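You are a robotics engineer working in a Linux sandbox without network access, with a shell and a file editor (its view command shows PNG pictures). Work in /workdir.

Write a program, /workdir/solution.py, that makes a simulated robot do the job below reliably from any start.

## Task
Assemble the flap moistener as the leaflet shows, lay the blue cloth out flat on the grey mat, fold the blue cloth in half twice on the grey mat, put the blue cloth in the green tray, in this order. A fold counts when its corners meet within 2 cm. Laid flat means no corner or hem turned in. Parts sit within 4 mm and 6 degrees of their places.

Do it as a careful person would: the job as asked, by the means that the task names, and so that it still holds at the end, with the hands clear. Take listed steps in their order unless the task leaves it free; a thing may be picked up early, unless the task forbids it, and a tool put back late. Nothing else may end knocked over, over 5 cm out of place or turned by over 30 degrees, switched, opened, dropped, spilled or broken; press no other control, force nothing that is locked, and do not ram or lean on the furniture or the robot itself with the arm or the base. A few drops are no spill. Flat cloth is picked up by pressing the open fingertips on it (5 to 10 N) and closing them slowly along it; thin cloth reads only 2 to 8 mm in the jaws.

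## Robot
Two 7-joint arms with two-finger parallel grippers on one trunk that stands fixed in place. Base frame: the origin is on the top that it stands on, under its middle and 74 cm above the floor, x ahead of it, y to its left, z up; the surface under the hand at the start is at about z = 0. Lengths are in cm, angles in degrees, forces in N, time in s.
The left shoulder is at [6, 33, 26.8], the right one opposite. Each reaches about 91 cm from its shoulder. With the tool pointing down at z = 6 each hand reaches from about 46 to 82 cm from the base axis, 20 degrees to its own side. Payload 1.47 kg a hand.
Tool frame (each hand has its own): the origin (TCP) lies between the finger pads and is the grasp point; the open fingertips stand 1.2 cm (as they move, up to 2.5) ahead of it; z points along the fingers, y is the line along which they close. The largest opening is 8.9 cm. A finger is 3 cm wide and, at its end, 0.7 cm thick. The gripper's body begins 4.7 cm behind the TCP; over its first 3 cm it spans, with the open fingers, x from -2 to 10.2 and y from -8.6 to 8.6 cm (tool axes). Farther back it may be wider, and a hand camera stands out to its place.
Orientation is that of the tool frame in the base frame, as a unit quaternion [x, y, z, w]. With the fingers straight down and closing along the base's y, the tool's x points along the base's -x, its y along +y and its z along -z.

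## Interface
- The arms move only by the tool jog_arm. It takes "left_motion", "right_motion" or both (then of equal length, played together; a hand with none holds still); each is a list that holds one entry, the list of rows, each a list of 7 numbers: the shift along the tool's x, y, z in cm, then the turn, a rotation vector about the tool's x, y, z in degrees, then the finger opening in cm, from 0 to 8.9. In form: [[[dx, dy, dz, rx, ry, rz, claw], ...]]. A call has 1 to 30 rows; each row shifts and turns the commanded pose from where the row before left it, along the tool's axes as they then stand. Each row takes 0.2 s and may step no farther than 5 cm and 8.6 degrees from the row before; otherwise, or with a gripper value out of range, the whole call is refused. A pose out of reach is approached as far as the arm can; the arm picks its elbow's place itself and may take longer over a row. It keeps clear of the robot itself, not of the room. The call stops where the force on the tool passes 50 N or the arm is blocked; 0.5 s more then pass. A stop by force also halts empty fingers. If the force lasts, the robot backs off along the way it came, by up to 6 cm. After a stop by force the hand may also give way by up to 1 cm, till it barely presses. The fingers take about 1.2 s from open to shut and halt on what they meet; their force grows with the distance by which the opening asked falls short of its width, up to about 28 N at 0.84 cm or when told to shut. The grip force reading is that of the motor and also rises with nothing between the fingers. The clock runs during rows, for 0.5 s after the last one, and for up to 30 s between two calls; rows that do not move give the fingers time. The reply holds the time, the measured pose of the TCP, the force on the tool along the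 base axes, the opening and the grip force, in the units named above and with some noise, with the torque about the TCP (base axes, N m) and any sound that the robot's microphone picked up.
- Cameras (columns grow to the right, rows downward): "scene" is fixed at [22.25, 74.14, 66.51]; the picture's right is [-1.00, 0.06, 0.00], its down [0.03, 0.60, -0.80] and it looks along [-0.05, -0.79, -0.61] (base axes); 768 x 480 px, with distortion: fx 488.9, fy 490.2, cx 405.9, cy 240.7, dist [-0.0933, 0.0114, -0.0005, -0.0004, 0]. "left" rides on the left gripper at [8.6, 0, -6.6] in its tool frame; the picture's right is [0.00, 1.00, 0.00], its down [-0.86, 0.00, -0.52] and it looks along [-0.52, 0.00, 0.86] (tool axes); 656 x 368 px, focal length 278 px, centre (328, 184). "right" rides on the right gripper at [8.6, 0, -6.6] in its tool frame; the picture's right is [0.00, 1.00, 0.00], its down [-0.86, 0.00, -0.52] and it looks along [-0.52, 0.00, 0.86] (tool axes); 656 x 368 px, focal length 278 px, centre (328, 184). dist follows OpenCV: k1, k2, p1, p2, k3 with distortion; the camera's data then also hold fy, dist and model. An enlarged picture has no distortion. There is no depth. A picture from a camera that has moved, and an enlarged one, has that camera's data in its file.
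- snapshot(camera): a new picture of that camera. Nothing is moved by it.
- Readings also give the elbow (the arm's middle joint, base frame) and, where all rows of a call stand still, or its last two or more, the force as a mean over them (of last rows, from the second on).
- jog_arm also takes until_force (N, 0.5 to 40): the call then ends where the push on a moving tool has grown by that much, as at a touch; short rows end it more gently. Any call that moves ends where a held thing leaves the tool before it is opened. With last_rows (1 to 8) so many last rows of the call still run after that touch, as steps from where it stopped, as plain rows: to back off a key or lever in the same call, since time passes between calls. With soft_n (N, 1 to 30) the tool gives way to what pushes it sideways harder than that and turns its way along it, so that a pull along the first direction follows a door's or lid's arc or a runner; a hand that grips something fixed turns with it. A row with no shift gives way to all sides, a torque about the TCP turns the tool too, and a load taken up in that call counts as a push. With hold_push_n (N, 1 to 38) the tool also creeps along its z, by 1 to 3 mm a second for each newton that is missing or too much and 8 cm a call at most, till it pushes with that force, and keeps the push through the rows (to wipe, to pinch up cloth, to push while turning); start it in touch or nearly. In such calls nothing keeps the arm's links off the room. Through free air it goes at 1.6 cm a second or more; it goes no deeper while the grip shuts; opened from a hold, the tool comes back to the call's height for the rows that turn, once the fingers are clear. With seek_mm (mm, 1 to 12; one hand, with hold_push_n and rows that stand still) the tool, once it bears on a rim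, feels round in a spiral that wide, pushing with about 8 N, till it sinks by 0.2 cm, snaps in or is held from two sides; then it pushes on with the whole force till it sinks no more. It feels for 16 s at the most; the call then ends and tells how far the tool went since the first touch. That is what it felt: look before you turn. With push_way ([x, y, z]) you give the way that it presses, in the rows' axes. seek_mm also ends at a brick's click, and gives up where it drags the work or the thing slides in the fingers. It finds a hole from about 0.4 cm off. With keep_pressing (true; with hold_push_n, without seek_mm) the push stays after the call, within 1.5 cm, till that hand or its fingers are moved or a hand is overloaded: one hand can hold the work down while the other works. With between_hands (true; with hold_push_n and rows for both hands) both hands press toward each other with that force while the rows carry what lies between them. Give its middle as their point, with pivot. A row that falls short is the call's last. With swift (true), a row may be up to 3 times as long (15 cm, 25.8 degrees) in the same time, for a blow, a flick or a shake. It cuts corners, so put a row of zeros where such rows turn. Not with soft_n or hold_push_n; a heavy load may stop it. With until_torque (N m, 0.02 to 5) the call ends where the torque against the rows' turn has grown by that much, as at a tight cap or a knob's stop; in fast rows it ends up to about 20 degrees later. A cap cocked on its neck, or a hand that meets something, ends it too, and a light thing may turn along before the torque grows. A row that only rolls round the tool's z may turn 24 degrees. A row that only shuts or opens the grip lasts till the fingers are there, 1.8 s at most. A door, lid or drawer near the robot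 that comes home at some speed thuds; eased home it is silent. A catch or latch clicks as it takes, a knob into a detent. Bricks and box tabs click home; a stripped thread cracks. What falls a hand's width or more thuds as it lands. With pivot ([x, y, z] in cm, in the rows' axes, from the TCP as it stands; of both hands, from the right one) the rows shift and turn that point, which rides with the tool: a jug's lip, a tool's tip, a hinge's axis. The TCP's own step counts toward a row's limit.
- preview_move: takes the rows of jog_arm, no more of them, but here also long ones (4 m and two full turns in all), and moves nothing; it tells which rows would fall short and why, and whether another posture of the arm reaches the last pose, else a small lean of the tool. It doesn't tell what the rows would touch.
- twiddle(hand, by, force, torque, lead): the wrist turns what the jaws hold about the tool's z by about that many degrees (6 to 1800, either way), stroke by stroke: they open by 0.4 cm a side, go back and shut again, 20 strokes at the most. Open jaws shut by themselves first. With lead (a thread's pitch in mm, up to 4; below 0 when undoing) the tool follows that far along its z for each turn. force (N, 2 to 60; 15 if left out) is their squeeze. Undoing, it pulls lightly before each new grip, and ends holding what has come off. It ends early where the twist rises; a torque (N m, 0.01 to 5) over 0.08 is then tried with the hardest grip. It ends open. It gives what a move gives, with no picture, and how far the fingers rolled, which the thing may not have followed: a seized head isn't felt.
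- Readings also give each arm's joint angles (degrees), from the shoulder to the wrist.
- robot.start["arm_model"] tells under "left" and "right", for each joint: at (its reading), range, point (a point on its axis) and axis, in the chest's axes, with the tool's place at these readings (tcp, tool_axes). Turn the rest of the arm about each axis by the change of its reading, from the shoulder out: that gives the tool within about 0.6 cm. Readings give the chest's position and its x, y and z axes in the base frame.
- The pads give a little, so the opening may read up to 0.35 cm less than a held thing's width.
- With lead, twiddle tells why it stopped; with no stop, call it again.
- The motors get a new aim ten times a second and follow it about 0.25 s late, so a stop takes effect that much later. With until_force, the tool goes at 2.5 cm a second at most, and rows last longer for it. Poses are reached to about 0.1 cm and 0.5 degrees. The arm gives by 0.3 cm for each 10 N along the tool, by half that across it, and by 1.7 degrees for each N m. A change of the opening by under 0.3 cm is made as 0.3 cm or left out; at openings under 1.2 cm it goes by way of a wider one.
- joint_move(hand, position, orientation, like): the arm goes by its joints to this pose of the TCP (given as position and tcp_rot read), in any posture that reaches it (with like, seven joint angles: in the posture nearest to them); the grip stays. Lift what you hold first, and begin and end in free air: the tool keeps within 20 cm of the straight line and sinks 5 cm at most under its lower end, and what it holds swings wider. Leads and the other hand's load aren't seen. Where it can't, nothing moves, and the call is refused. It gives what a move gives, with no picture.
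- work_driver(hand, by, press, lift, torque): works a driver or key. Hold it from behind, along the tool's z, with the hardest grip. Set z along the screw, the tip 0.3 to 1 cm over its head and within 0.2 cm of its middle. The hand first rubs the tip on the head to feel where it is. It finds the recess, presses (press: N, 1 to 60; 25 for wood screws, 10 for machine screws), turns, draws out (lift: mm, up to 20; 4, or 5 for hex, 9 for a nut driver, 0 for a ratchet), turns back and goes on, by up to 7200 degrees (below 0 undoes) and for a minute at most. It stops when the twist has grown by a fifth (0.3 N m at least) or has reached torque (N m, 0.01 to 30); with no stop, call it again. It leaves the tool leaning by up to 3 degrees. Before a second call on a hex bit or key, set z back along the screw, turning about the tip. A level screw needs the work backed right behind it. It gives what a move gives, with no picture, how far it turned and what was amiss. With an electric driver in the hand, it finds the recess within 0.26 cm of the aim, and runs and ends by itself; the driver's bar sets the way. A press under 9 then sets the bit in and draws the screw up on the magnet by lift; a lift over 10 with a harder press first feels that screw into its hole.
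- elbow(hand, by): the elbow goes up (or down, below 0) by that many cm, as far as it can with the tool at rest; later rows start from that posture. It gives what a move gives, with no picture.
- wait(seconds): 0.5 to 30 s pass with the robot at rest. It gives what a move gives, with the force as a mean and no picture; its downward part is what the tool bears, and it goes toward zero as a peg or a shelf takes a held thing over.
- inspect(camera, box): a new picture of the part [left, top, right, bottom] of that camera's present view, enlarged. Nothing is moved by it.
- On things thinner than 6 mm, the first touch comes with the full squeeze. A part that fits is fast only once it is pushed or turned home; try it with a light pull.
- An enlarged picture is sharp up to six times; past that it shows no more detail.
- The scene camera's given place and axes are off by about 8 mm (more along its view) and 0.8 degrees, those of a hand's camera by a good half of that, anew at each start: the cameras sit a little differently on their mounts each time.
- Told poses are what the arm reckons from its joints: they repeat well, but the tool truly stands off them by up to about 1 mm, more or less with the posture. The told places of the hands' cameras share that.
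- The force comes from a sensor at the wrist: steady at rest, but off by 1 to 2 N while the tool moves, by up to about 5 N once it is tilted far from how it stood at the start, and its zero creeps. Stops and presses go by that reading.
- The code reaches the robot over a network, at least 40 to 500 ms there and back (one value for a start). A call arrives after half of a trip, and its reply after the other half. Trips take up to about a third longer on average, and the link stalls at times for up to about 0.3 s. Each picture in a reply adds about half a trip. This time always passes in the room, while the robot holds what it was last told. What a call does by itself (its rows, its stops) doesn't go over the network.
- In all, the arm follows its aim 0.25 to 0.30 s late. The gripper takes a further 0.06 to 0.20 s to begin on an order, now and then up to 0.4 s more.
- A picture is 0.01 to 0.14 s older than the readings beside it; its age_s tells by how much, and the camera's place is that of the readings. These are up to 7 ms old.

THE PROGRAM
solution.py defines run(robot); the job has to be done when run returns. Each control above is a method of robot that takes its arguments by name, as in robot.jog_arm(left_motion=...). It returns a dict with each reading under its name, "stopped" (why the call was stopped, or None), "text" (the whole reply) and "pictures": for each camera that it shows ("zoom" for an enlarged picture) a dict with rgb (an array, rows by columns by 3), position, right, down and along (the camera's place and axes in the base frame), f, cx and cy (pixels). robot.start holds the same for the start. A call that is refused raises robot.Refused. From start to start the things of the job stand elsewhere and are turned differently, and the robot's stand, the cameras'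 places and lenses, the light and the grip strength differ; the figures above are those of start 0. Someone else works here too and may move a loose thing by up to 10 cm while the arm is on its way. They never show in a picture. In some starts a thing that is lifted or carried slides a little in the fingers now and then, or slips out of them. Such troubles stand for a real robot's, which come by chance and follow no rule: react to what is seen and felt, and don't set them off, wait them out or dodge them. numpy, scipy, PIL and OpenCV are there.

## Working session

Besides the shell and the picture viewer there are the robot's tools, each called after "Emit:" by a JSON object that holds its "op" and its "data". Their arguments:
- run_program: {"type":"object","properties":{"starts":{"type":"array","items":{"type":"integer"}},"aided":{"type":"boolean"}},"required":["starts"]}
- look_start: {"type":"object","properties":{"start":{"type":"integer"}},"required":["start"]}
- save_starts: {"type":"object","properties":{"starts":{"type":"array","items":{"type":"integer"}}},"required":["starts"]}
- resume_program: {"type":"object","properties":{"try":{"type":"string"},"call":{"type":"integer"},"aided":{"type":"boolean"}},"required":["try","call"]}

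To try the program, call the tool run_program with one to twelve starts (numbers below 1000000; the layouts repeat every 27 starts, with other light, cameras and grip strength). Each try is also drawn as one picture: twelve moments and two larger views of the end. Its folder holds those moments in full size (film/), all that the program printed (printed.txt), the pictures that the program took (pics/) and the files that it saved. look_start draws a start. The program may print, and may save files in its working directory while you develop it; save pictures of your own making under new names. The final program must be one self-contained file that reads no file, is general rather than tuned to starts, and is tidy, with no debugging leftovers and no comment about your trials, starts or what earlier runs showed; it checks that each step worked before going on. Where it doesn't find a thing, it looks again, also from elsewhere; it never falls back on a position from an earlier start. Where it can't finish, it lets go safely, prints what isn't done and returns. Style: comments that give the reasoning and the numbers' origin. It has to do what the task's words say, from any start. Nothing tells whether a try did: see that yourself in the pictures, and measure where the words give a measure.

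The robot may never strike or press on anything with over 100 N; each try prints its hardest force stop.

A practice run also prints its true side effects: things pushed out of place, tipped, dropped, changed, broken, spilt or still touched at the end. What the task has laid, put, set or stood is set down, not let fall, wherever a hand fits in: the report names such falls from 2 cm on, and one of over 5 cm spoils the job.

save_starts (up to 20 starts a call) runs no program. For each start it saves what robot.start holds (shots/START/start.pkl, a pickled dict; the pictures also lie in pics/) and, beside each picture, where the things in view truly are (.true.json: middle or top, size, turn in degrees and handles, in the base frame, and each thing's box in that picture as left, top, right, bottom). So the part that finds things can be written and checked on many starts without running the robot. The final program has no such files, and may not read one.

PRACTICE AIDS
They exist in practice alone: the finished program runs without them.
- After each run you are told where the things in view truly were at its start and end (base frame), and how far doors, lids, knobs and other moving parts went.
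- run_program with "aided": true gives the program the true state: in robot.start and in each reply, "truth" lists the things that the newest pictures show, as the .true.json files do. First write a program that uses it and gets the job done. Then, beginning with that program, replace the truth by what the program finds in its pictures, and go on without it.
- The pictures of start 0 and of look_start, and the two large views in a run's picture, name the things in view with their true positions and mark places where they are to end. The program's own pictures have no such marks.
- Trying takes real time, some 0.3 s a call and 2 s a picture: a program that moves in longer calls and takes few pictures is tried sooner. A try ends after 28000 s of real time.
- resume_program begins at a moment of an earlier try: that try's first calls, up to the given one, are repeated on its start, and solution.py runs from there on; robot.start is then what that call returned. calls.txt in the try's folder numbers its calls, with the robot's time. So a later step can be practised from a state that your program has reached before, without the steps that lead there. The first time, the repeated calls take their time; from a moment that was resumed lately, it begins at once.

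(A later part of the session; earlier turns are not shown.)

```bash
cd /workdir; cat src/j_cloth.py
```

```text
# ---------------------------------------------------------------------------------------------
# Handling the cloth
# ---------------------------------------------------------------------------------------------

CLOTH_HOVER = 9.0        # clear of the crumpled cloth, which stands up to 6.5 high
HOLDING = 0.05           # the jaws read 0.00 when empty, about 0.1 on one layer
FIRM = 0.14              # and 0.16 or more on a tuft, which holds much better
# A pinch is the jaws' opening, how far inside the cloth's edge the inner finger stands, and by
# how many degrees the hand leans outward so that the outer finger bears on the top beside it.
CORNER_PINCH = (3.0, 3.3, 0)


class Grip:
    """A place to pinch. The inner finger stays there while the outer one gathers the cloth.

    Pads that rock get under only the uppermost of several layers.
    """

    def __init__(self, edge, inward, pinch, layers=0, lean=(0.0, 0.0)):
        self.opening, depth, self.dip = pinch
        self.inward, self.xy, self.lean = inward, edge + inward * depth, np.array(lean)
        self.sides, self.layers = (heading(inward) + 90, heading(inward) - 90), layers

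    @classmethod
    def on(cls, corner):
        """A pinch creases the cloth for good, so it takes no more of a corner than it must."""
        return cls(corner.xy + corner.inward * max(corner.cut - 1.0, 0), corner.inward, CORNER_PINCH)

    def spots(self, side):
        """Over the place, and down on it."""
        xy = self.xy - self.inward * self.opening / 2
        return (Spot(xy, CLOTH_HOVER, side, self.opening, self.lean),
                Spot(xy - unit(self.lean) * 0.8, 0, side, self.opening,
                     self.lean - self.inward * self.dip, *[(0,)] * (self.layers > 0)))


class ClothHands:
    """What the hands can do with the cloth: see it, pinch it, lead it and let it go."""

    def __init__(self, rig, mat, centre):
        self.rig, self.mat, self.centre = rig, mat, np.array(centre[:2])
        self.arms, self.planner = list(rig.arms.values()), Planner(rig)

    def masked(self, view):
        """The view less the moistener's well, which is as blue as the cloth."""
        well = self.rig.obstacles["well"]
        view.hide(well.centre + (well.corners() - well.centre) * 1.3)
        return view

    def look(self, size=30.0, level=0.2):
        """The cloth's outline, from as many views as it takes to see all round it."""
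        views, outline, distance = [], None, 46.0
        for _ in range(4):
            area = Box(self.centre, self.mat[2], size, size, 0).corners()[::2]
            try:
                views.insert(0, self.masked(self.rig.look_down(
                    area, distance, size < 30 and not views, views[0].pose()[0] if views else None)))
            except Trouble:
                distance = 52.0 if distance < 50 else 38.0
                continue
            outline, whole = trace_cloth(views, self.centre, 36, level)
            if outline is None:
                outline, distance = trace_cloth(views, (28, 0), 72, level)[0], 56.0
            if outline is not None:
                shift, self.centre = dist(outline.centre, self.centre), outline.centre
                if whole and shift < distance / 4:
                    break
        if outline is None:
            raise Trouble("the cloth is not to be seen")
        return outline

    def touch(self, arm, p):
        self.rig.move(arm, p - 0.8 * UP, step=0.3, until_force=3)

    def still_there(self, arm, outline):
        """Whether the cloth near this hand lies as it was seen: someone may have moved it."""
        view, near = self.masked(self.rig.look(arm)), outline.loop[::3]
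        out = -left_of(np.roll(near, -2, axis=0) - np.roll(near, 2, axis=0))
        out *= 1.6 / np.linalg.norm(out, axis=1, keepdims=True)
        inside = (near - out)[np.linalg.norm(near - arm.p[:2], axis=1) < 9]
        outside = (near + out)[np.linalg.norm(near - arm.p[:2], axis=1) < 6]
        right = []
        for points, blue in ((inside, True), (outside, False)):
            pixels = view.project(np.c_[points, np.full(len(points), 0.2)])
            seen = view.sample(navy(view), pixels[None])[0] > CLOTH_BLUE
            right.append((seen == blue)[view.shows(pixels)])
        self.agreement = [(len(r), np.mean(r) if len(r) else 1) for r in right]
        return all(len(r) < 6 or np.mean(r) > least for r, least in zip(right, (0.4, 0.3)))

    def pinch(self, grips, poses, outline):
        """Go to the first two stations, press the open fingertips on the cloth and close them."""
        rig, downs = self.rig, poses[1]
        self.planner.approach(poses)
        rig.move_both([{arm: (p + 2.5 * UP, r, claw) for arm, (p, r, claw) in downs.items()}])
        for arm in downs:
            self.touch(arm, downs[arm][0])
        if not self.still_there(arm, outline):
            raise Trouble("the cloth has been moved")
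        for arm, (p, r, opening) in downs.items():
            inward = at(grips[arm].inward, 0)
            for wider in (0.0, 0.6, 1.2):
                if wider:
                    rig.move(arm, at(p, p[2] + 1.2), claw=opening + wider)
                    rig.move(arm, arm.aim_p + inward * wider)
                    self.touch(arm, p + inward * wider)
                start, half = arm.aim_p, arm.claw / 2
                rig.jog({arm: [(start + inward * half * s, arm.aim_r, 2 * half * (1 - s))
                               for s in (0, *np.linspace(0, 1, int(6 * half)), 1)]}, hold_push_n=7)
                self.pinched(arm, wider)
                if arm.opening > FIRM:
                    break
            if arm.opening < HOLDING:
                raise Trouble(f"the {arm.name} hand does not catch the cloth")

    def pinched(self, arm, wider):
        pass

    def lead(self, poses, step=3.0):
        """Take the holding hands through these stations."""
        stopped = self.rig.move_both(poses, step)
        if stopped or any(arm.opening < HOLDING for arm in poses[0]):
            raise Trouble(stopped or "the cloth slipped out of the fingers")

    def release(self, arms, away=None):
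        """Open these hands and lift them off the cloth, on to the station `away` if one is given."""
        rig = self.rig
        rig.jog({arm: [(arm.aim_p, arm.aim_r, max(arm.claw, 3.0))] for arm in arms})
        for arm in arms:
            arm.busy = False
        stations = [{arm: (arm.aim_p - 4 * arm.aim_r[:, 2], arm.aim_r, arm.claw) for arm in arms}]
        if away is not None:
            stations.append({arm: (*away[arm][:2], arm.claw) for arm in arms})
        try:
            rig.move_both(stations, 4.0)
        except Trouble:
            pass
        for arm in arms:
            rig.withdraw(arm, 6.0)

    def stroke(self, edge, inward, depth):
        """Smooth a curled corner: one fingertip holds the cloth `depth` inside it, and the other
        brushes outward over it as the jaws open. False if no hand gets there."""
        narrow = 1.2
        found = self.planner.one_hand([(0, [Spot(edge + inward * (depth - opening / 2), z, side, opening)
                                    for z, opening in ((7, narrow), (0, narrow), (0, FULL_OPEN),
                                                       (7, FULL_OPEN))])
                               for side in (heading(inward) + 90, heading(inward) - 90)])
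        if found is None:
            return False
        arm, poses, _ = found
        self.planner.approach(poses)
        # Leaning by 3 degrees puts the push on the holding finger; else the cloth slides along.
        p, r = poses[1][arm][0], turn(at(left_of(inward), 0), 3) @ poses[1][arm][1]
        self.rig.move(arm, p + 2.5 * UP, r)
        self.touch(arm, p)
        start, outward = arm.aim_p, r[:, 1] * -np.sign(r[:2, 1] @ inward)
        self.rig.jog({arm: [(start + outward * (opening - narrow) / 2
                             + r[:, 2] * (tip_lead(narrow) - tip_lead(opening)), r, opening)
                            for opening in (narrow, *np.linspace(narrow, FULL_OPEN, 12), FULL_OPEN)]},
                     hold_push_n=4)
        self.release([arm], poses[-1])
        return True

    def slide(self, outline, goal, swing):
        """Slide the cloth's middle to `goal`, and turn it, with the open fingertips pressed on it.

        They press near the edge that leads, so as to draw the cloth rather than push it, and so
        far to the side that the pull itself turns it (0.38 sides is a square's mean radius).
        For a large turn they press in the middle, which only a folded cloth stands.
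        """
        middle = outline.quad().mean(axis=0)
        onward, ways, spin = unit(goal - middle), [], abs(swing) > 25
        aside = np.clip(-0.38 ** 2 * outline.area * np.radians(swing) / (dist(goal, middle) + 1), -8, 8)
        leads = [onward * ahead + left_of(onward) * aside for ahead in np.arange(18, 0, -0.5)]
        lead = next((lead for lead in leads if not spin and min(
            outline.depth(middle + lead + left_of(onward) * s) for s in (-5, 5)) > 2), np.zeros(2))
        for share, side in itertools.product((1, 0.7, 0.4, 0), range(0, 360, 90)):
            ways.append((1 - share + side % 180 / 200, [
                Spot(middle + (goal - middle) * s + way(heading(lead) + swing * s) * np.hypot(*lead) * share,
                     z, heading(onward) + side + swing * s, FULL_OPEN)
                for s, z in ((0, 7), (0, 0), (0.5, 0), (1, 0), (1, 7))]))
        found = self.planner.one_hand(ways, -2.0)
        if found is None:
            raise Trouble("no hand can slide the cloth")
        arm, poses, _ = found
        self.planner.approach(poses)
        p, r, _ = poses[1][arm]
        self.rig.move(arm, p + 2.5 * UP, r)
        self.touch(arm, p)
        path, offset = [(arm.aim_p, arm.aim_r, FULL_OPEN)], arm.aim_p - p
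        for end, end_r, _ in (pose[arm] for pose in poses[2:4]):
            count = int(max(dist(end + offset, path[-1][0]), abs(swing) / 9)) + 1
            path += self.rig.line(path[-1], (end + offset, end_r, FULL_OPEN), count=count)
        self.rig.jog({arm: path}, hold_push_n=4)
        self.centre = goal
        self.release([arm], poses[-1])


class Spreader(ClothHands):
    """Lays the cloth out.

    Hung from one point, its lowest point is a corner. Trailed so over the mat, it shows two
    opposite corners; drawn taut by those, it lies down as a triangle whose short sides are hems;
    drawn taut by a hem, it lies down flat.
    """

    HELD_IN = CORNER_PINCH[1] / np.sqrt(2)     # a held corner's place, in from each hem

    def __init__(self, rig, mat, centre):
        super().__init__(rig, mat, centre)
        self.home = mat[:2]                    # the cloth is spread near here
        self.head = None                       # where it was let go, if it was last trailed
        self.widest, self.stuck, self.trails = 0.0, 0, 0

    def ease(self, xy):
        """0 where a hand can come straight down; below that, by how many cm it is hemmed in."""
        point = at(xy, 1)[None]
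        return min(0, dist(xy, (0, 0)) - 17, *(dist(xy, arm.base) - 22 for arm in self.arms),
                   *(thing.distance(point)[0] - 7 for thing in self.rig.obstacles.values()))

    def free(self, points):
        """How far cloth that lay on these points would be from things, robot and the top's edge."""
        feet = np.vstack([MAST[:1]] + [arm.shape[:1] for arm in self.arms])
        edge = (points[:, :2] - self.mat[:2]) @ self.rig.obstacles["wall"].normal + EDGE_FROM_MAT
        return min(gap(np.c_[points, 0 * points[:, 0]], feet), edge.min(),
                   *(thing.distance(points).min() - 1 for thing in self.rig.obstacles.values()))

    def on_mat(self, along, across):
        """The point this far from the mat's middle along it, and across it toward the wall."""
        back = self.rig.obstacles["wall"].normal
        return self.mat[:2] + along * left_of(back) + across * back

    def room_for(self, middle, toward, length, depth):
        marks = np.linspace(-0.5, 0.5, 11)
        cover = np.array([(x * depth, y * length, 0.5) for x in marks for y in marks])
        return self.free(placed(cover, (*middle, toward)))

    def beds(self, by_hem):
        """Places to lay the square or the triangle, best first: (cost, middle, travel heading).

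        The hands' next work will be at its corners, so those have to be easy to get at.
        """
        length, depth = (CLOTH_SIDE, CLOTH_SIDE) if by_hem else (38.0, 22.0)
        beds, home = [], self.home
        for u, v, toward in itertools.product(range(-12, 13, 3), range(-9, 19, 3),
                                              range(0, 360, 90 if by_hem else 45)):
            middle, toward = self.on_mat(u, v), self.mat[2] + toward
            ahead, aside = way(toward) * (depth / 2 - 2), way(toward + 90) * (length / 2 - 2)
            corners = [middle + a * ahead + b * aside * (a > 0 or by_hem)
                       for a in (1, -1) for b in (1, -1)]
            if self.room_for(middle, toward, length, depth) > 2.5:
                beds.append((dist(middle, home) / 20 - sum(map(self.ease, corners)) / 3, middle, toward))
        return sorted(beds, key=lambda bed: bed[0])[:60]

    def abreast(self, middle, across, span, z, cameras, twist=0.0):
        """A station of both hands; `across` is the heading from the right one to the left one.

        With a twist of 45 the jaws close along the diagonals of a cloth that lies to the left
        of that heading.
        """
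        return {arm: Spot(middle + sign * way(across) * span / 2, z, across + camera + sign * twist)
                for arm, sign, camera in zip(self.arms, (1, -1), cameras)}

    def laying(self, bed, across, cameras, run_up, span):
        """Stations from hanging to lying. The way follows the curve in which the cloth trails
        over the mat, so that it is drawn a little all the while and its corners straighten."""
        by_hem, toward = span < CLOTH_SIDE, way(bed[2])
        hang = CLOTH_SIDE - self.HELD_IN if by_hem else 22.0
        end = bed[1] + toward * (CLOTH_SIDE / 2 - self.HELD_IN if by_hem else 10)
        twist = 45 * by_hem * np.sign(way(across + 90) @ -toward)
        return [self.abreast(end - toward * back, across, span - 0.4 * share, z, cameras, twist * share)
                for back, z, share in ((hang + run_up, hang + 4, 0), (hang - 3, hang - 4, 0),
                                       (0.45 * hang, 0.55 * hang, 0.2), (3, 4.5, 0.8), (0, 0.6, 1))]

    def lifting(self, holds, hanging, cameras):
        """Stations from holds {arm: (point, side)} to the station where the cloth hangs."""
        (left, _), (right, _) = (holds[arm] for arm in self.arms)
        high = [hanging[arm].tip for arm in self.arms]
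        across, middle = heading(left - right), (left + right)[:2] / 2
        swing, goal = wrap(heading(high[0] - high[1]) - across), (high[0] + high[1])[:2] / 2
        span = min(dist(left, right) - 1.0, dist(*high))
        first = self.abreast(middle, across, span, max(left[2], 12), cameras)
        return [{arm: Spot(spot.tip, spot.tip[2], spot.side + wrap(holds[arm][1] - spot.side) / 2)
                 for arm, spot in first.items()},
                self.abreast((middle + goal) / 2, across + swing / 2, span, max(left[2], 26), cameras),
                self.abreast(goal, across + swing, span, high[0][2], cameras)]

    def best_bed(self, beds, holds, span, inside=0, before=(), floor=-9.0):
        """(score, poses up to hanging, how to lay) for hands that hold the cloth at these places.

        `inside` is 1 if the cloth lies to the left of the way from the right hand to the left.
        """
        best, plan = (floor, None, None), self.planner.plan
        start = heading(holds[self.arms[0]][0] - holds[self.arms[1]][0])
        choices = [[c for c in (0, 180) if abs(wrap(holds[arm][1] - start - c)) < 100]
                   for arm in self.arms]
        options = []
        for bed, sense, run_up in itertools.product(beds, (90, -90), (8, 4)):
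            swing = abs(wrap(bed[2] + sense - start))
            cost = bed[0] + swing / 300 + (8 - run_up) / 10 + 0.5 * (inside * sense < 0)
            if swing < 125:
                options.append((cost, bed, bed[2] + sense, run_up))
        for cost, bed, across, run_up in sorted(options, key=lambda option: option[0]):
            for cameras in itertools.product(*choices):
                if 2.0 - cost < best[0] + 0.2:
                    return best
                lay = self.laying(bed, across, cameras, run_up, span)
                below = np.linspace(*(at(spot.tip, 3) for spot in lay[0].values()), 9)
                if self.free(below) < 1 or plan(lay[::-1], best[0] + cost + 0.1)[1] is None:
                    continue
                way_up = [*before, *self.lifting(holds, lay[0], cameras)]
                score, poses = plan(way_up + lay, best[0] + cost + 0.1)
                if poses is not None and self.planner.passable(poses):
                    best = (score - cost, poses[:len(way_up)], (bed, across, cameras, run_up))
        return best

    def stretch(self, across):
        """Draw the hands apart until the cloth is taut; returns the span that it then has."""
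        left, right = self.arms
        slack = (right.force - left.force)[:2] @ way(across) / 2
        for _ in range(4):
            count = int((39 - dist(left.tips(), right.tips())) / 0.8)
            self.rig.jog({arm: [(arm.aim_p + at(way(across), 0) * sign * 0.4 * (k + 1), arm.aim_r, 0)
                                for k in range(max(count, 1))]
                          for arm, sign in ((left, 1), (right, -1))}, until_force=2.5)
            pull = (right.force - left.force)[:2] @ way(across) / 2 - slack
            if min(left.opening, right.opening) < HOLDING:
                break
            if pull > 0.6:
                # The cloth gives by about 0.8 cm for each newton.
                return dist(left.tips(), right.tips()) - 0.8 * min(pull, 2.0) + 0.2
        raise Trouble("the cloth does not come taut")

    def spread(self, outline, first, last, span):
        """Take two corners, about this far apart once taut, and lay the cloth from them.

        False if the hands cannot.
        """
        best, beds = (-9.0, None), self.beds(span < CLOTH_SIDE)
        for corners, inside in (((last, first), 1), ((first, last), -1)):
            grips = dict(zip(self.arms, map(Grip.on, corners)))
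            for sides in itertools.product(*(grip.sides for grip in grips.values())):
                down = [dict(zip(self.arms, spots)) for spots in zip(
                    *(grip.spots(side) for grip, side in zip(grips.values(), sides)))]
                if self.planner.plan(down)[1] is not None:
                    holds = {arm: (at(grips[arm].xy, 0), side) for arm, side in zip(self.arms, sides)}
                    score, poses, how = self.best_bed(
                        beds, holds, span, inside * (span < CLOTH_SIDE), down, best[0])
                    if poses is not None:
                        best = (score, poses, how, grips)
        if best[1] is None:
            return False
        _, poses, how, grips = best
        self.pinch(grips, poses, outline)
        self.lead(poses[2:], 4.0)
        expected, span = span, self.stretch(how[1])
        poses = self.planner.plan(self.laying(*how, span))[1]
        if (poses is None or (span < CLOTH_SIDE) != (expected < CLOTH_SIDE)
                or not self.planner.passable(poses)):
            holds = {arm: (arm.tips(), side_of(arm.r)) for arm in self.arms}
            _, way_up, how = self.best_bed(self.beds(span < CLOTH_SIDE), holds, span)
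            if way_up is None:
                raise Trouble("the hands have no room to lay the cloth")
            poses = way_up + self.planner.plan(self.laying(*how, span))[1]
        self.lead(poses, 2.0)
        self.centre = how[0][1]
        self.release(self.arms, poses[-3])
        return True

    def trailing(self, arm, tip, side, before=()):
        """(score, poses) for lifting the cloth from there and trailing it, 40 cm long, on the top.

        It is to lie crosswise before the robot, with one end handy for each arm.
        """
        lines, best = [], (-9.0, None)
        for u, v, slant, sense in itertools.product((-8, -4, 0, 4, 8), range(-12, 25, 6),
                                                    (-40, -20, 0, 20, 40), (90, -90)):
            middle, onward = self.on_mat(u, v), way(sense + slant)
            start, end = middle - onward * 21, middle + onward * 19
            if self.free(np.linspace(at(start, 1), at(end, 1), 9)) > 6:
                lines.append((abs(v) / 25 + abs(u) / 50 + abs(slant) / 80 + dist(tip[:2], start) / 100
                              - (self.ease(start + 3 * onward) + self.ease(end)) / 3, start, onward))
        for cost, start, onward in sorted(lines, key=lambda line: line[0])[:60]:
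            for swing in (0, 60, -60):
                if 2.0 - cost - abs(swing) / 200 < best[0] + 0.2:
                    continue
                spots = [*before, Spot(tip, max(tip[2], 14), side),
                         Spot((tip[:2] + start) / 2, max(tip[2], 30), side + swing / 2),
                         *(Spot(start + onward * s, z, side + swing)
                           for s, z in ((0, 39), (14, 28), (28, 14), (38, 4), (40, 1)))]
                score, poses = self.planner.plan([{arm: spot} for spot in spots], best[0] + cost)
                if poses is not None and self.planner.passable(poses):
                    best = max(best, (score - cost - abs(swing) / 200, poses), key=lambda b: b[0])
        return best

    def lay_trail(self, arm, poses):
        self.lead(poses, 3.5)
        self.head = arm.tips()[:2]
        self.centre = (self.head + poses[-5][arm][0][:2]) / 2
        self.release([arm], poses[-3])

    def trail(self, outline, skip):
        """Take the likeliest of the cloth's own corners, but for the first few, and trail it."""
        def promise(corner):
            if self.head is not None:
                return dist(corner.xy, self.head)
            return (min(*corner.legs, 7) / 7 - corner.oddness()
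                    + dist(corner.xy, outline.centre) / 8)

        corners = sorted(outline.corners, key=promise, reverse=True)
        for corner in corners[skip:] + corners[:skip]:
            grip = Grip.on(corner)
            _, poses, arm = max(((*self.trailing(arm, at(grip.xy, 0), side, grip.spots(side)), arm)
                                 for arm in self.arms for side in grip.sides
                                 if self.planner.plan([{arm: s} for s in grip.spots(side)])[1]),
                                key=lambda option: option[0], default=(0, None, None))
            if poses is not None:
                self.pinch({arm: grip}, poses, outline)
                return self.lay_trail(arm, poses[2:])
        raise Trouble("no hand can take the cloth where it lies")

    def put_down(self):
        """After trouble: let go of the cloth, first trailing it on the top if it hangs."""
        busy = [arm for arm in self.arms if arm.busy]
        high = [arm for arm in busy if arm.opening > HOLDING and arm.claw == 0 and arm.tips()[2] > 6]
        if len(busy) > len(high[:1]):
            self.release([arm for arm in busy if arm not in high[:1]])
        for arm in high[:1]:
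            try:
                poses = self.trailing(arm, arm.tips(), side_of(arm.r))[1]
                if poses is not None:
                    self.rig.make_way(self.rig.other(arm), np.vstack(
                        [self.rig.bulk(arm, arm.posture(*pose[arm][:2])) for pose in poses]))
                    return self.lay_trail(arm, poses)
                self.rig.move(arm, at(arm.aim_p, 4), step=2, until_force=5)
            except Trouble:
                pass
            self.release([arm])

    def overhang(self, points):
        """How far these points stand out over the mat's edges."""
        local = (np.asarray(points) - self.mat[:2]) @ turn(UP, self.mat[2])[:2, :2]
        return float((np.abs(local) - np.divide(MAT_SIZE, 2)).max())

    def smooth(self, outline, least):
        """Stroke the corners of which more than `least` is missing; False if none was stroked."""
        quad, done = outline.quad(), False
        for corner in quad:
            cut, diagonal = -outline.depth(corner), unit(quad.mean(axis=0) - corner)
            # A flap's tip lies mirrored in its crease, and the stroke has to begin beyond it.
            crease = outline.loop[np.linalg.norm(outline.loop - corner, axis=1).argmin()]
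            inward = unit(diagonal + unit(crease - corner) * np.clip(cut - 1.5, 0, 2))
            if cut > least:
                done |= self.stroke(corner, inward, max(2 * cut + 3.2, 6.5))
        return done

    def open_out(self, outline):
        """One step toward lying flat: spread the cloth by two corners, or else trail it by one."""
        share, ends = outline.area / CLOTH_SIDE ** 2, outline.ends()
        self.stuck += 1
        if share > min(self.widest + 0.05, 0.8):
            self.widest, self.stuck = share, 0
        if self.head is not None and dist(ends[0].xy, ends[1].xy) > 31:
            pairs = [(*ends, 34.0)]
        elif self.head is None and share > 0.33 and self.stuck < 3:
            pairs = [(a, b, 24.0) for doubt, a, b in outline.hems()[:4] if doubt < 1 + share]
        else:
            pairs = []
        if any(self.spread(outline, *pair) for pair in pairs):
            self.head = None
        else:
            self.widest, self.stuck, self.trails = 0.0, 0, self.trails + 1
            self.trail(outline, self.trails % 3 == 0 and self.head is None)
```

```bash
cd /workdir; cat src/c_robot.py src/g_pair.py
```

```text
class Rig:
    """Both arms, with what is known of the things round them."""

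    def __init__(self, robot):
        self.robot = robot
        self.arms = {name: Arm(name, robot.start) for name in HANDS}
        self.obstacles = {}

    def other(self, arm):
        return self.arms["left" if arm.name == "right" else "right"]

    # ---- clearance ----

    def clearance(self, arm, q, opening, skip=(), other=None, load=None):
        """The least gap of the arm in posture q to the room, the mast, itself and `other`.

        `other` holds the other arm's spheres and `load` those of a held thing, in tool axes.
        Gaps to the robot count 1 cm less, as its own guard keeps about that margin.
        """
        if q is None:
            return -99.0
        links, body, fingers = arm.spheres(q, opening)
        hand = np.vstack([body, fingers])
        if load is not None:
            p, r = arm.chain(q)[:2]
            hand = np.vstack([hand, np.c_[load[:, :3] @ r.T + p, load[:, 3]]])
        moving = np.vstack([links[arm.link_of >= 2], hand])
        least = min(gap(moving, MAST), gap(hand, links[arm.link_of <= 3]),
                    gap(links[arm.link_of == 6], links[arm.link_of <= 2]) + 1.0) - 1.0
        if other is not None:
            least = min(least, gap(moving, other) - 1.0)
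        least = min(least, float((body[:, 2] - body[:, 3]).min()) + 1.0)
        for name, thing in self.obstacles.items():
            if name not in skip:
                least = min(least, float((thing.distance(moving[:, :3]) - moving[:, 3]).min()))
        return least

    def bulk(self, arm, q=None, opening=None):
        """All of an arm's spheres, as it stands or in posture q, for the other arm to keep off.

        The guard stops an arm about 1.4 cm sooner before the other's base and shoulder.
        """
        links, body, fingers = arm.spheres(arm.q if q is None else q,
                                           arm.claw if opening is None else opening)
        links[arm.link_of <= 2, 3] += 1.4
        return np.vstack([links, body, fingers])

    def trunk(self, arm):
        """The part of bulk() that stays where it is in any posture."""
        return arm.shape[arm.link_of <= 1] + (0, 0, 0, 1.4)

    def best_posture(self, arm, p, r, opening, skip=(), other=None, enough=2.5):
        """(clearance, posture) for a pose; the elbow swings aside only where that gains room."""
        best = (-99.0, None)
        for swing in (0, 30, -30, 55, -55):
            q = arm.posture(p, r, swing)
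            room = self.clearance(arm, q, opening, skip, other)
            room = min(room, enough) - abs(swing) / 40 if swing else room
            if room > best[0]:
                best = (room, q)
            if best[0] >= enough - abs(swing) / 40 or (q is None and dist(p[:2], arm.base) > 30):
                break
        return best

    # ---- calls ----

    def take(self, reply):
        for arm in self.arms.values():
            arm.read(reply)
        return reply

    def jog(self, paths, **options):
        """Lead one or both hands through {arm: [(position, axes, opening), ...]}.

        Returns why the robot stopped, or None; raises Trouble where an arm fell short.
        """
        count = max(len(path) for path in paths.values())
        for first in range(0, count, 30):
            motions = {}
            for arm, path in paths.items():
                rows = []
                for index in range(first, min(first + 30, count)):
                    p, r, claw = path[min(index, len(path) - 1)]
                    rows.append([*(arm.aim_r.T @ (p - arm.aim_p)).tolist(),
                                 *rotvec(arm.aim_r.T @ r).tolist(), float(claw)])
                    arm.aim_p, arm.aim_r, arm.claw = p, r, claw
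                motions[arm.name + "_motion"] = [rows]
            reply = self.take(self.robot.jog_arm(**motions, **options))
            short = "out of reach" in reply["text"]
            for arm in paths:
                astray = dist(arm.aim_p, arm.p) > 0.7
                if short or astray or reply["stopped"] or "hold_push_n" in options:
                    arm.aim_p, arm.aim_r = arm.p, arm.r
            if reply["stopped"]:
                return reply["stopped"]
            if short and any(dist(arm.p, path[min(first + 29, len(path) - 1)][0]) > 0.7
                             for arm, path in paths.items()):
                raise Trouble("an arm cannot reach its aim")
        return None

    @staticmethod
    def line(start, end, step=4.0, count=None):
        """Poses along the straight way between two (position, axes, opening)."""
        (p0, r0, c0), (p1, r1, c1) = start, end
        swing = rotvec(r0.T @ r1)
        count = count or int(max(1, np.ceil(dist(p0, p1) / step),
                                 np.ceil(np.linalg.norm(swing) / 8.0)))
        return [(p0 + (np.asarray(p1) - p0) * s, r0 @ from_rotvec(swing * s), c0 + (c1 - c0) * s)
                for s in np.arange(1, count + 1) / count]

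    def move(self, arm, p=None, r=None, claw=None, step=4.0, **options):
        """Go straight to a pose; what is left out stays as it is."""
        claw = arm.claw if claw is None else claw
        end = (arm.aim_p if p is None else np.asarray(p, float),
               arm.aim_r if r is None else r, claw)
        return self.jog({arm: self.line((arm.aim_p, arm.aim_r, claw), end, step)}, **options)

    def move_both(self, stations, step=3.0, **options):
        """Lead hands in step through stations, each {arm: (position, axes, opening)}."""
        now = {arm: (arm.aim_p, arm.aim_r, arm.claw) for arm in stations[0]}
        paths = {arm: [] for arm in now}
        for station in stations:
            count = max(len(self.line(now[arm], station[arm], step)) for arm in now)
            for arm in now:
                paths[arm] += self.line(now[arm], station[arm], count=count)
            now = station
        return self.jog(paths, **options)

    def settle(self, arm, p, r, within=0.03):
        """Trim the pose until the joints report it: a plain move may end 1 mm and 0.5 deg off."""
        for _ in range(3):
            if dist(arm.p, p) < within and np.linalg.norm(rotvec(arm.r.T @ r)) < 0.3:
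                break
            arm.aim_p, arm.aim_r = arm.p, arm.r
            self.move(arm, p, r)

    def repose(self, arm, q):
        """Bring the arm into posture q by its joints."""
        p, r = arm.chain(q)[:2]
        try:
            self.take(self.robot.joint_move(
                hand=arm.name, position=p.tolist(), like=q.tolist(),
                orientation=Rotation.from_matrix(r).as_quat().tolist()))
        except self.robot.Refused as refusal:
            raise Trouble(f"the {arm.name} arm cannot change its posture: {refusal}") from None
        arm.aim_p, arm.aim_r = (p, r) if dist(p, arm.p) < 0.5 else (arm.p, arm.r)

    # ---- ways through the room ----

    def sweep(self, arm, q0, q1):
        """Postures from q0 to q1, so close together that each is one row from the last."""
        count = 1
        while True:
            qs = np.linspace(q0, q1, count + 1)
            poses = [arm.chain(q)[:2] for q in qs]
            worst = max(max(dist(a[0], b[0]) / 4.2, np.linalg.norm(rotvec(a[1].T @ b[1])) / 7.8)
                        for a, b in zip(poses, poses[1:]))
            if worst <= 1:
                return list(qs[1:])
            count = max(count + 1, int(count * worst))

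    def climb(self, arm, q, height, drift):
        """Postures that take the tool up to this height, or None.

        Close to the robot it also drifts forward, out from under the shoulders.
        """
        p, r = arm.chain(q)[:2]
        top, qs = at(p[:2] + (drift * (p[0] < 22), 0), max(height, p[2])), [q]
        if dist(p, top) > 0.2:
            for point in np.linspace(p, top, int(np.ceil(dist(p, top) / 4)) + 1)[1:]:
                qs.append(arm.follow(point, r, qs[-1]))
                if qs[-1] is None:
                    return None
        return qs

    def route(self, arm, goal, opening, other, skip=(), load=None):
        """Postures of the lowest safe way, up, across by the joints and down; or None."""
        def room(q):
            return self.clearance(arm, q, opening, skip, other, load)

        start = arm.follow(arm.aim_p, arm.aim_r, arm.q)
        start = arm.q if start is None else start
        # Close to its ends the way may be as tight as they are.
        at_start, at_goal = min(room(start) - 0.5, 2.0), min(room(goal) - 0.5, 2.0)
        low = min(arm.p[2], arm.chain(goal)[0][2])
        best, heights = (-1.2, None), [h for h in (7, 9, 11, 14, 18, 24, 31, 38, 45) if h > low + 1]
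        for drift, height in itertools.product((0, 12), [low] + heights):
            rise, fall = (self.climb(arm, q, height, drift) for q in (start, goal))
            if rise is None or fall is None:
                continue
            upright = min(min(map(room, rise)) - at_start, min(map(room, fall)) - at_goal)
            for across in self.crossings(arm, rise[-1], fall[-1]):
                if min(arm.chain(q)[0][2] for q in across) < min(height - 1.0, 14):
                    continue
                spare = min(upright, min(map(room, across)) - max(min(at_start, at_goal), 1.0))
                if spare > best[0]:
                    best = (spare, rise[1:] + across + fall[-2::-1])
                if spare >= 0:
                    return best[1]
        return best[1]

    def crossings(self, arm, q0, q1):
        """Ways between two postures: direct, then bowed outward round the mast or the base."""
        middle = (q0 + q1) / 2
        p, r = arm.chain(middle)[:2]
        p[2] = max(p[2], min(arm.chain(q)[0][2] for q in (q0, q1)))
        out = at(unit(p[:2] - arm.base), 0)
        for shift in (0 * out, 6 * out, -6 * out, 12 * out, np.array([12.0, 0, 0])):
            via = arm.follow(p + shift, r, middle)
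            if via is not None:
                yield self.sweep(arm, q0, via) + self.sweep(arm, via, q1)

    def fixed_bulk(self, arm):
        """The spheres of an arm that others must go round: an idle arm makes way but its base."""
        return self.bulk(arm) if arm.busy else self.trunk(arm)

    def make_way(self, arm, spheres):
        """Swing an idle arm aside, unless it is well clear of these spheres already."""
        def aside(q, enough):
            """The shoulder cannot get far, but its bulge can be turned away."""
            _, shoulder, rest = np.split(self.bulk(arm, q), np.searchsorted(arm.link_of, (2, 3)))
            return min(gap(rest, spheres), enough) + 3 * min(gap(shoulder[1:], spheres) - 2.5, 0)

        if arm.busy or aside(arm.q, 8) == 8:
            return
        other, parks = self.bulk(self.other(arm)), []
        for bearing, radius in itertools.product(range(-135, 136, 15), (30, 40)):
            pose = at(arm.base + radius * way(bearing), 36), hand_down(bearing)
            q = arm.posture(*pose)
            if self.clearance(arm, q, FULL_OPEN, (), other) > 3:
                parks.append((aside(q, 12) - np.abs(q - arm.q)[:4].max() / 30, q, pose))
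        for _, q, pose in sorted(parks, key=lambda park: -park[0])[:6]:
            postures = self.route(arm, q, arm.opening, other)
            if postures is not None:
                return self.drive(arm, postures, (*pose, arm.claw))
        raise Trouble(f"the {arm.name} arm cannot make way")

    def travel(self, arm, p, r, claw=None, skip=(), load=None, also_clear=None):
        """Take the hand to a pose anywhere, round the known obstacles and the other arm."""
        claw = arm.claw if claw is None else claw
        p, widest, other = np.asarray(p, float), max(claw, arm.opening), self.other(arm)
        goal = self.best_posture(arm, p, r, claw, skip, self.fixed_bulk(other))[1]
        postures = None if goal is None else self.route(
            arm, goal, widest, self.fixed_bulk(other), skip, load)
        if postures is not None and not other.busy:
            swept = [self.bulk(arm, q, widest) for q in postures[::-2]]
            self.make_way(other, np.vstack(swept + ([] if also_clear is None else [also_clear])))
            postures = self.route(arm, goal, widest, self.bulk(other), skip, load)
        if postures is None:
            raise Trouble(f"the {arm.name} arm has no free way to {np.round(p)}")
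        self.drive(arm, postures, (p, r, claw))

    def drive(self, arm, postures, end):
        path = [(*arm.chain(q)[:2], end[2]) for q in postures[:-1]] + [end]
        path = [pose for a, b in zip([(arm.aim_p, arm.aim_r, end[2])] + path, path)
                for pose in self.line(a, b, 4.8)]
        stopped = self.jog({arm: path})
        if stopped:
            raise Trouble(stopped)
        # The robot picks the elbow's place itself; bring it back where it has wandered.
        if abs(arm.q[2] - postures[-1][2]) > 28 and arm.p[2] > 12 and not arm.busy:
            try:
                self.repose(arm, postures[-1])
            except Trouble:
                pass

    def withdraw(self, arm, height=12.0):
        """Take a hand up and out of a tight place, by short steps toward more room."""
        other = self.bulk(self.other(arm))
        steps = [3 * UP] + [at(way(angle) * 3, rise) for rise in (3, 0) for angle in range(0, 360, 45)]

        def room(p):
            return min(self.clearance(arm, arm.follow(p, arm.r, arm.q), arm.claw, (), other), 2.0)

        for _ in range(10):
            if arm.p[2] > height and room(arm.p) > 1:
                return
            step = max(steps, key=lambda step: room(arm.p + step) + step[2] / 5)
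            try:
                self.move(arm, arm.p + step, arm.r, until_force=8)
            except Trouble:
                steps = [other_step for other_step in steps if other_step is not step]

    # ---- looking ----

    def look(self, arm, points=None):
        """A view from this hand's camera; enlarged to these points, if any are given."""
        if points is None:
            picture = self.robot.snapshot(camera=arm.name)["pictures"][arm.name]
        else:
            box = arm.frame_round(points)
            picture = self.robot.inspect(camera=arm.name, box=box)["pictures"]["zoom"]
        own, other = arm.spheres(arm.q, arm.opening)[0][arm.link_of <= 4], self.other(arm)
        view = View(picture, arm, np.vstack([MAST, own, *other.spheres(other.q, other.opening)]))
        if "leaflet" in self.obstacles:
            hide_leaflet(view, self.obstacles["leaflet"])
        return view

    def look_down(self, points, distance, enlarge=False, not_from=None):
        """Take an idle hand to where its camera shows these points well, and return its view."""
        middle, options = np.mean(points, axis=0), []
        for arm in [arm for arm in self.arms.values() if not arm.busy]:
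            other = self.fixed_bulk(self.other(arm))
            for side, tilt in itertools.product(range(0, 360, 30), (0, 12, 24)):
                # The fingers fill the foot of the picture, so the points go 7 degrees higher up.
                r = hand_down(side, CAMERA_LEAN - 7 - tilt)
                eye = middle - distance * (r @ turn((0, 1, 0), 7 - CAMERA_LEAN))[:, 2]
                p = eye - r @ CAMERA_AT
                q = arm.posture(p, r)
                room = self.clearance(arm, q, FULL_OPEN, (), other)
                if room < 1.5 or (not_from is not None and dist(eye, not_from) < distance / 4):
                    continue
                sight = np.vstack([beads(eye + (x - eye) * 0.3, x + UP * 2, 1.5) for x in points])
                robot = np.vstack([MAST, other, self.bulk(arm, q)[:np.sum(arm.link_of <= 4)]])
                score = (min(room, 3) + min(gap(sight, robot), 0) - tilt / 20
                         - np.abs(q - arm.q).max() / 80 - max(abs(q[6]) - 110, 0) / 30)
                options.append((score, arm, p, r, sight))
        for _, arm, p, r, sight in sorted(options, key=lambda option: -option[0])[:4]:
            try:
                self.travel(arm, p, r, FULL_OPEN, also_clear=sight)
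                return self.look(arm, points if enlarge else None)
            except Trouble:
                continue
        raise Trouble(f"no hand gets a view of {np.round(middle)}")


# ---------------------------------------------------------------------------------------------
# Fitting the arms to ways of the fingertips
# ---------------------------------------------------------------------------------------------

LEANS = [np.zeros(2)] + [size * way(angle) for size in (14, 28) for angle in range(0, 360, 45)]
LEAST_ROOM = 0.3         # no pose with less clearance is used
NO_WAY = (-99.0, None)


def tip_pose(tip, side, opening, lean=(0.0, 0.0)):
    """(position, axes, opening) with the fingertips at `tip` and the wrist leaning by `lean`.

    The height is that of their lowest edge: a pad is 3 cm wide and 0.7 cm thick.
    """
    r = from_rotvec([-lean[1], lean[0], 0.0]) @ hand_down(side)
    rise = 1.5 * abs(r[2, 0]) + (opening / 2 + 0.7) * abs(r[2, 1])
    return np.asarray(tip, float) + UP * rise - r[:, 2] * tip_lead(opening), r, opening


class Spot:
    """Where a hand's fingertips are to be, with the heading of its camera and its opening."""

    def __init__(self, xy, z, side, opening=0.0, lean=(0.0, 0.0), rocks=(0, 10, -10, 20, -20)):
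        self.tip, self.side, self.opening, self.lean = at(xy, z), side, opening, np.array(lean)
        self.key, self.rocks = tuple(np.round(np.r_[self.tip, side % 360, opening, lean], 1)), rocks

    def leans(self):
        """On the top, both fingertips have to touch: the hand may only rock along the pads."""
        return LEANS if self.tip[2] > 0 else [rock * way(self.side) for rock in self.rocks]

    def cost(self, lean):
        """Leaning does most harm where the cloth is taken up or laid down."""
        return np.linalg.norm(lean) / np.interp(self.tip[2], (0, 2.5, 8), (15, 20, 50))

    def pose(self, lean):
        """A pad that leans touches the top with its edge, so that edge goes to the place."""
        shift = at(unit(lean), 0) * -0.8 * (self.tip[2] <= 0)
        return tip_pose(self.tip + shift, self.side, self.opening, self.lean + lean)


class Planner:
    """Fits one or two arms to a row of stations {arm: Spot}, leaning the hands only if need be."""

    def __init__(self, rig):
        self.rig, self.known = rig, {}

    def option(self, arm, spot, lean):
        """(clearance, pose, posture, spheres) of one arm, were the other out of its way."""
        key = (arm.name, spot.key, *np.round(lean))
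            rig, pose = self.rig, spot.pose(lean)
            q = arm.posture(pose[0], pose[1])
            room = rig.clearance(arm, q, spot.opening, (), rig.trunk(rig.other(arm)))
            self.known[key] = (room, pose, q, None if q is None else rig.bulk(arm, q, spot.opening))

    def fit(self, arm, spot, floor, other=None):
        """(score, pose, posture, spheres) of the least leaning option that has room."""
        best = (-99.0, None, None, None)
        for lean in spot.leans():
            if max(best[0], floor) >= 2.0 - spot.cost(lean):
                break
            room, pose, q, bulk = self.option(arm, spot, lean)
            if room > LEAST_ROOM and other is not None:
                room = min(room, gap(bulk, other) - 1.0)
            if room > LEAST_ROOM:
                score = min(room, 2.0) - spot.cost(lean) - max(abs(q[6]) - 125, 0) / 30
                best = max(best, (score, pose, q, bulk), key=lambda fit: fit[0])
        return best

    def plan(self, stations, floor=-1.0):
        """(score, poses): the least clearance, less a little for leaning; NO_WAY under `floor`."""
        least, poses, before = 2.0, [], {}
        for station in stations:
            fits = {arm: self.fit(arm, spot, floor) for arm, spot in station.items()}
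            if min(fit[0] for fit in fits.values()) < floor:
                return NO_WAY
            if len(fits) == 2 and gap(*(fit[3] for fit in fits.values())) < 3:
                for arm in list(fits) * 2:
                    others = fits[self.rig.other(arm)][3]
                    fits[arm] = max(self.fit(arm, station[arm], floor, others),
                                    (-98.0, *fits[arm][1:]), key=lambda fit: fit[0])
            least = min(least, *(fit[0] for fit in fits.values()))
            # The wrist cannot roll through its stop between two stations.
            if least < floor or any(abs(fits[arm][2][6] - before[arm][2][6]) > 130 for arm in before):
                return NO_WAY
            before = fits
            poses.append({arm: fit[1] for arm, fit in fits.items()})
        return least, poses

    def passable(self, poses):
        """Whether the arms keep clear on the straight ways between these stations too."""
        rig = self.rig
        for start, end in zip(poses, poses[1:]):
            count = max(len(rig.line(start[arm], end[arm])) for arm in start) // 2 + 1
            ways = {arm: rig.line(start[arm], end[arm], count=count)[:-1] for arm in start}
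            for index in range(count - 1):
                qs = {arm: arm.posture(*ways[arm][index][:2]) for arm in start}
                if any(q is None for q in qs.values()):
                    return False
                for arm, q in qs.items():
                    other = rig.other(arm)
                    spheres = rig.bulk(other, qs[other], 0) if other in qs else rig.trunk(other)
                    if rig.clearance(arm, q, ways[arm][index][2], (), spheres) < 0:
                        return False
        return True

    def one_hand(self, ways, floor=-1.5):
        """(arm, poses, index) for the best of these (cost, spots) with either hand, or None."""
        best = (floor, None)
        for index, (cost, spots) in enumerate(ways):
            for arm in self.rig.arms.values():
                score, poses = self.plan([{arm: spot} for spot in spots], best[0] + cost)
                if poses is not None and score - cost > best[0] and self.passable(poses):
                    best = (score - cost, (arm, poses, index))
        return best[1]

    def approach(self, poses):
        """Bring the hands to the first of these stations, and an idle arm out of their way."""
        rig, hovers = self.rig, poses[0]
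        for arm in hovers if len(hovers) == 1 else ():
            rig.make_way(rig.other(arm), np.vstack(
                [rig.bulk(arm, arm.posture(*pose[arm][:2])) for pose in poses]))
        for order in itertools.permutations(hovers):
            try:
                for arm in order:
                    rig.travel(arm, *hovers[arm])
                    arm.busy = True
                return
            except Trouble as trouble:
                last = trouble
                for arm in hovers:
                    arm.busy = False
        raise last
```

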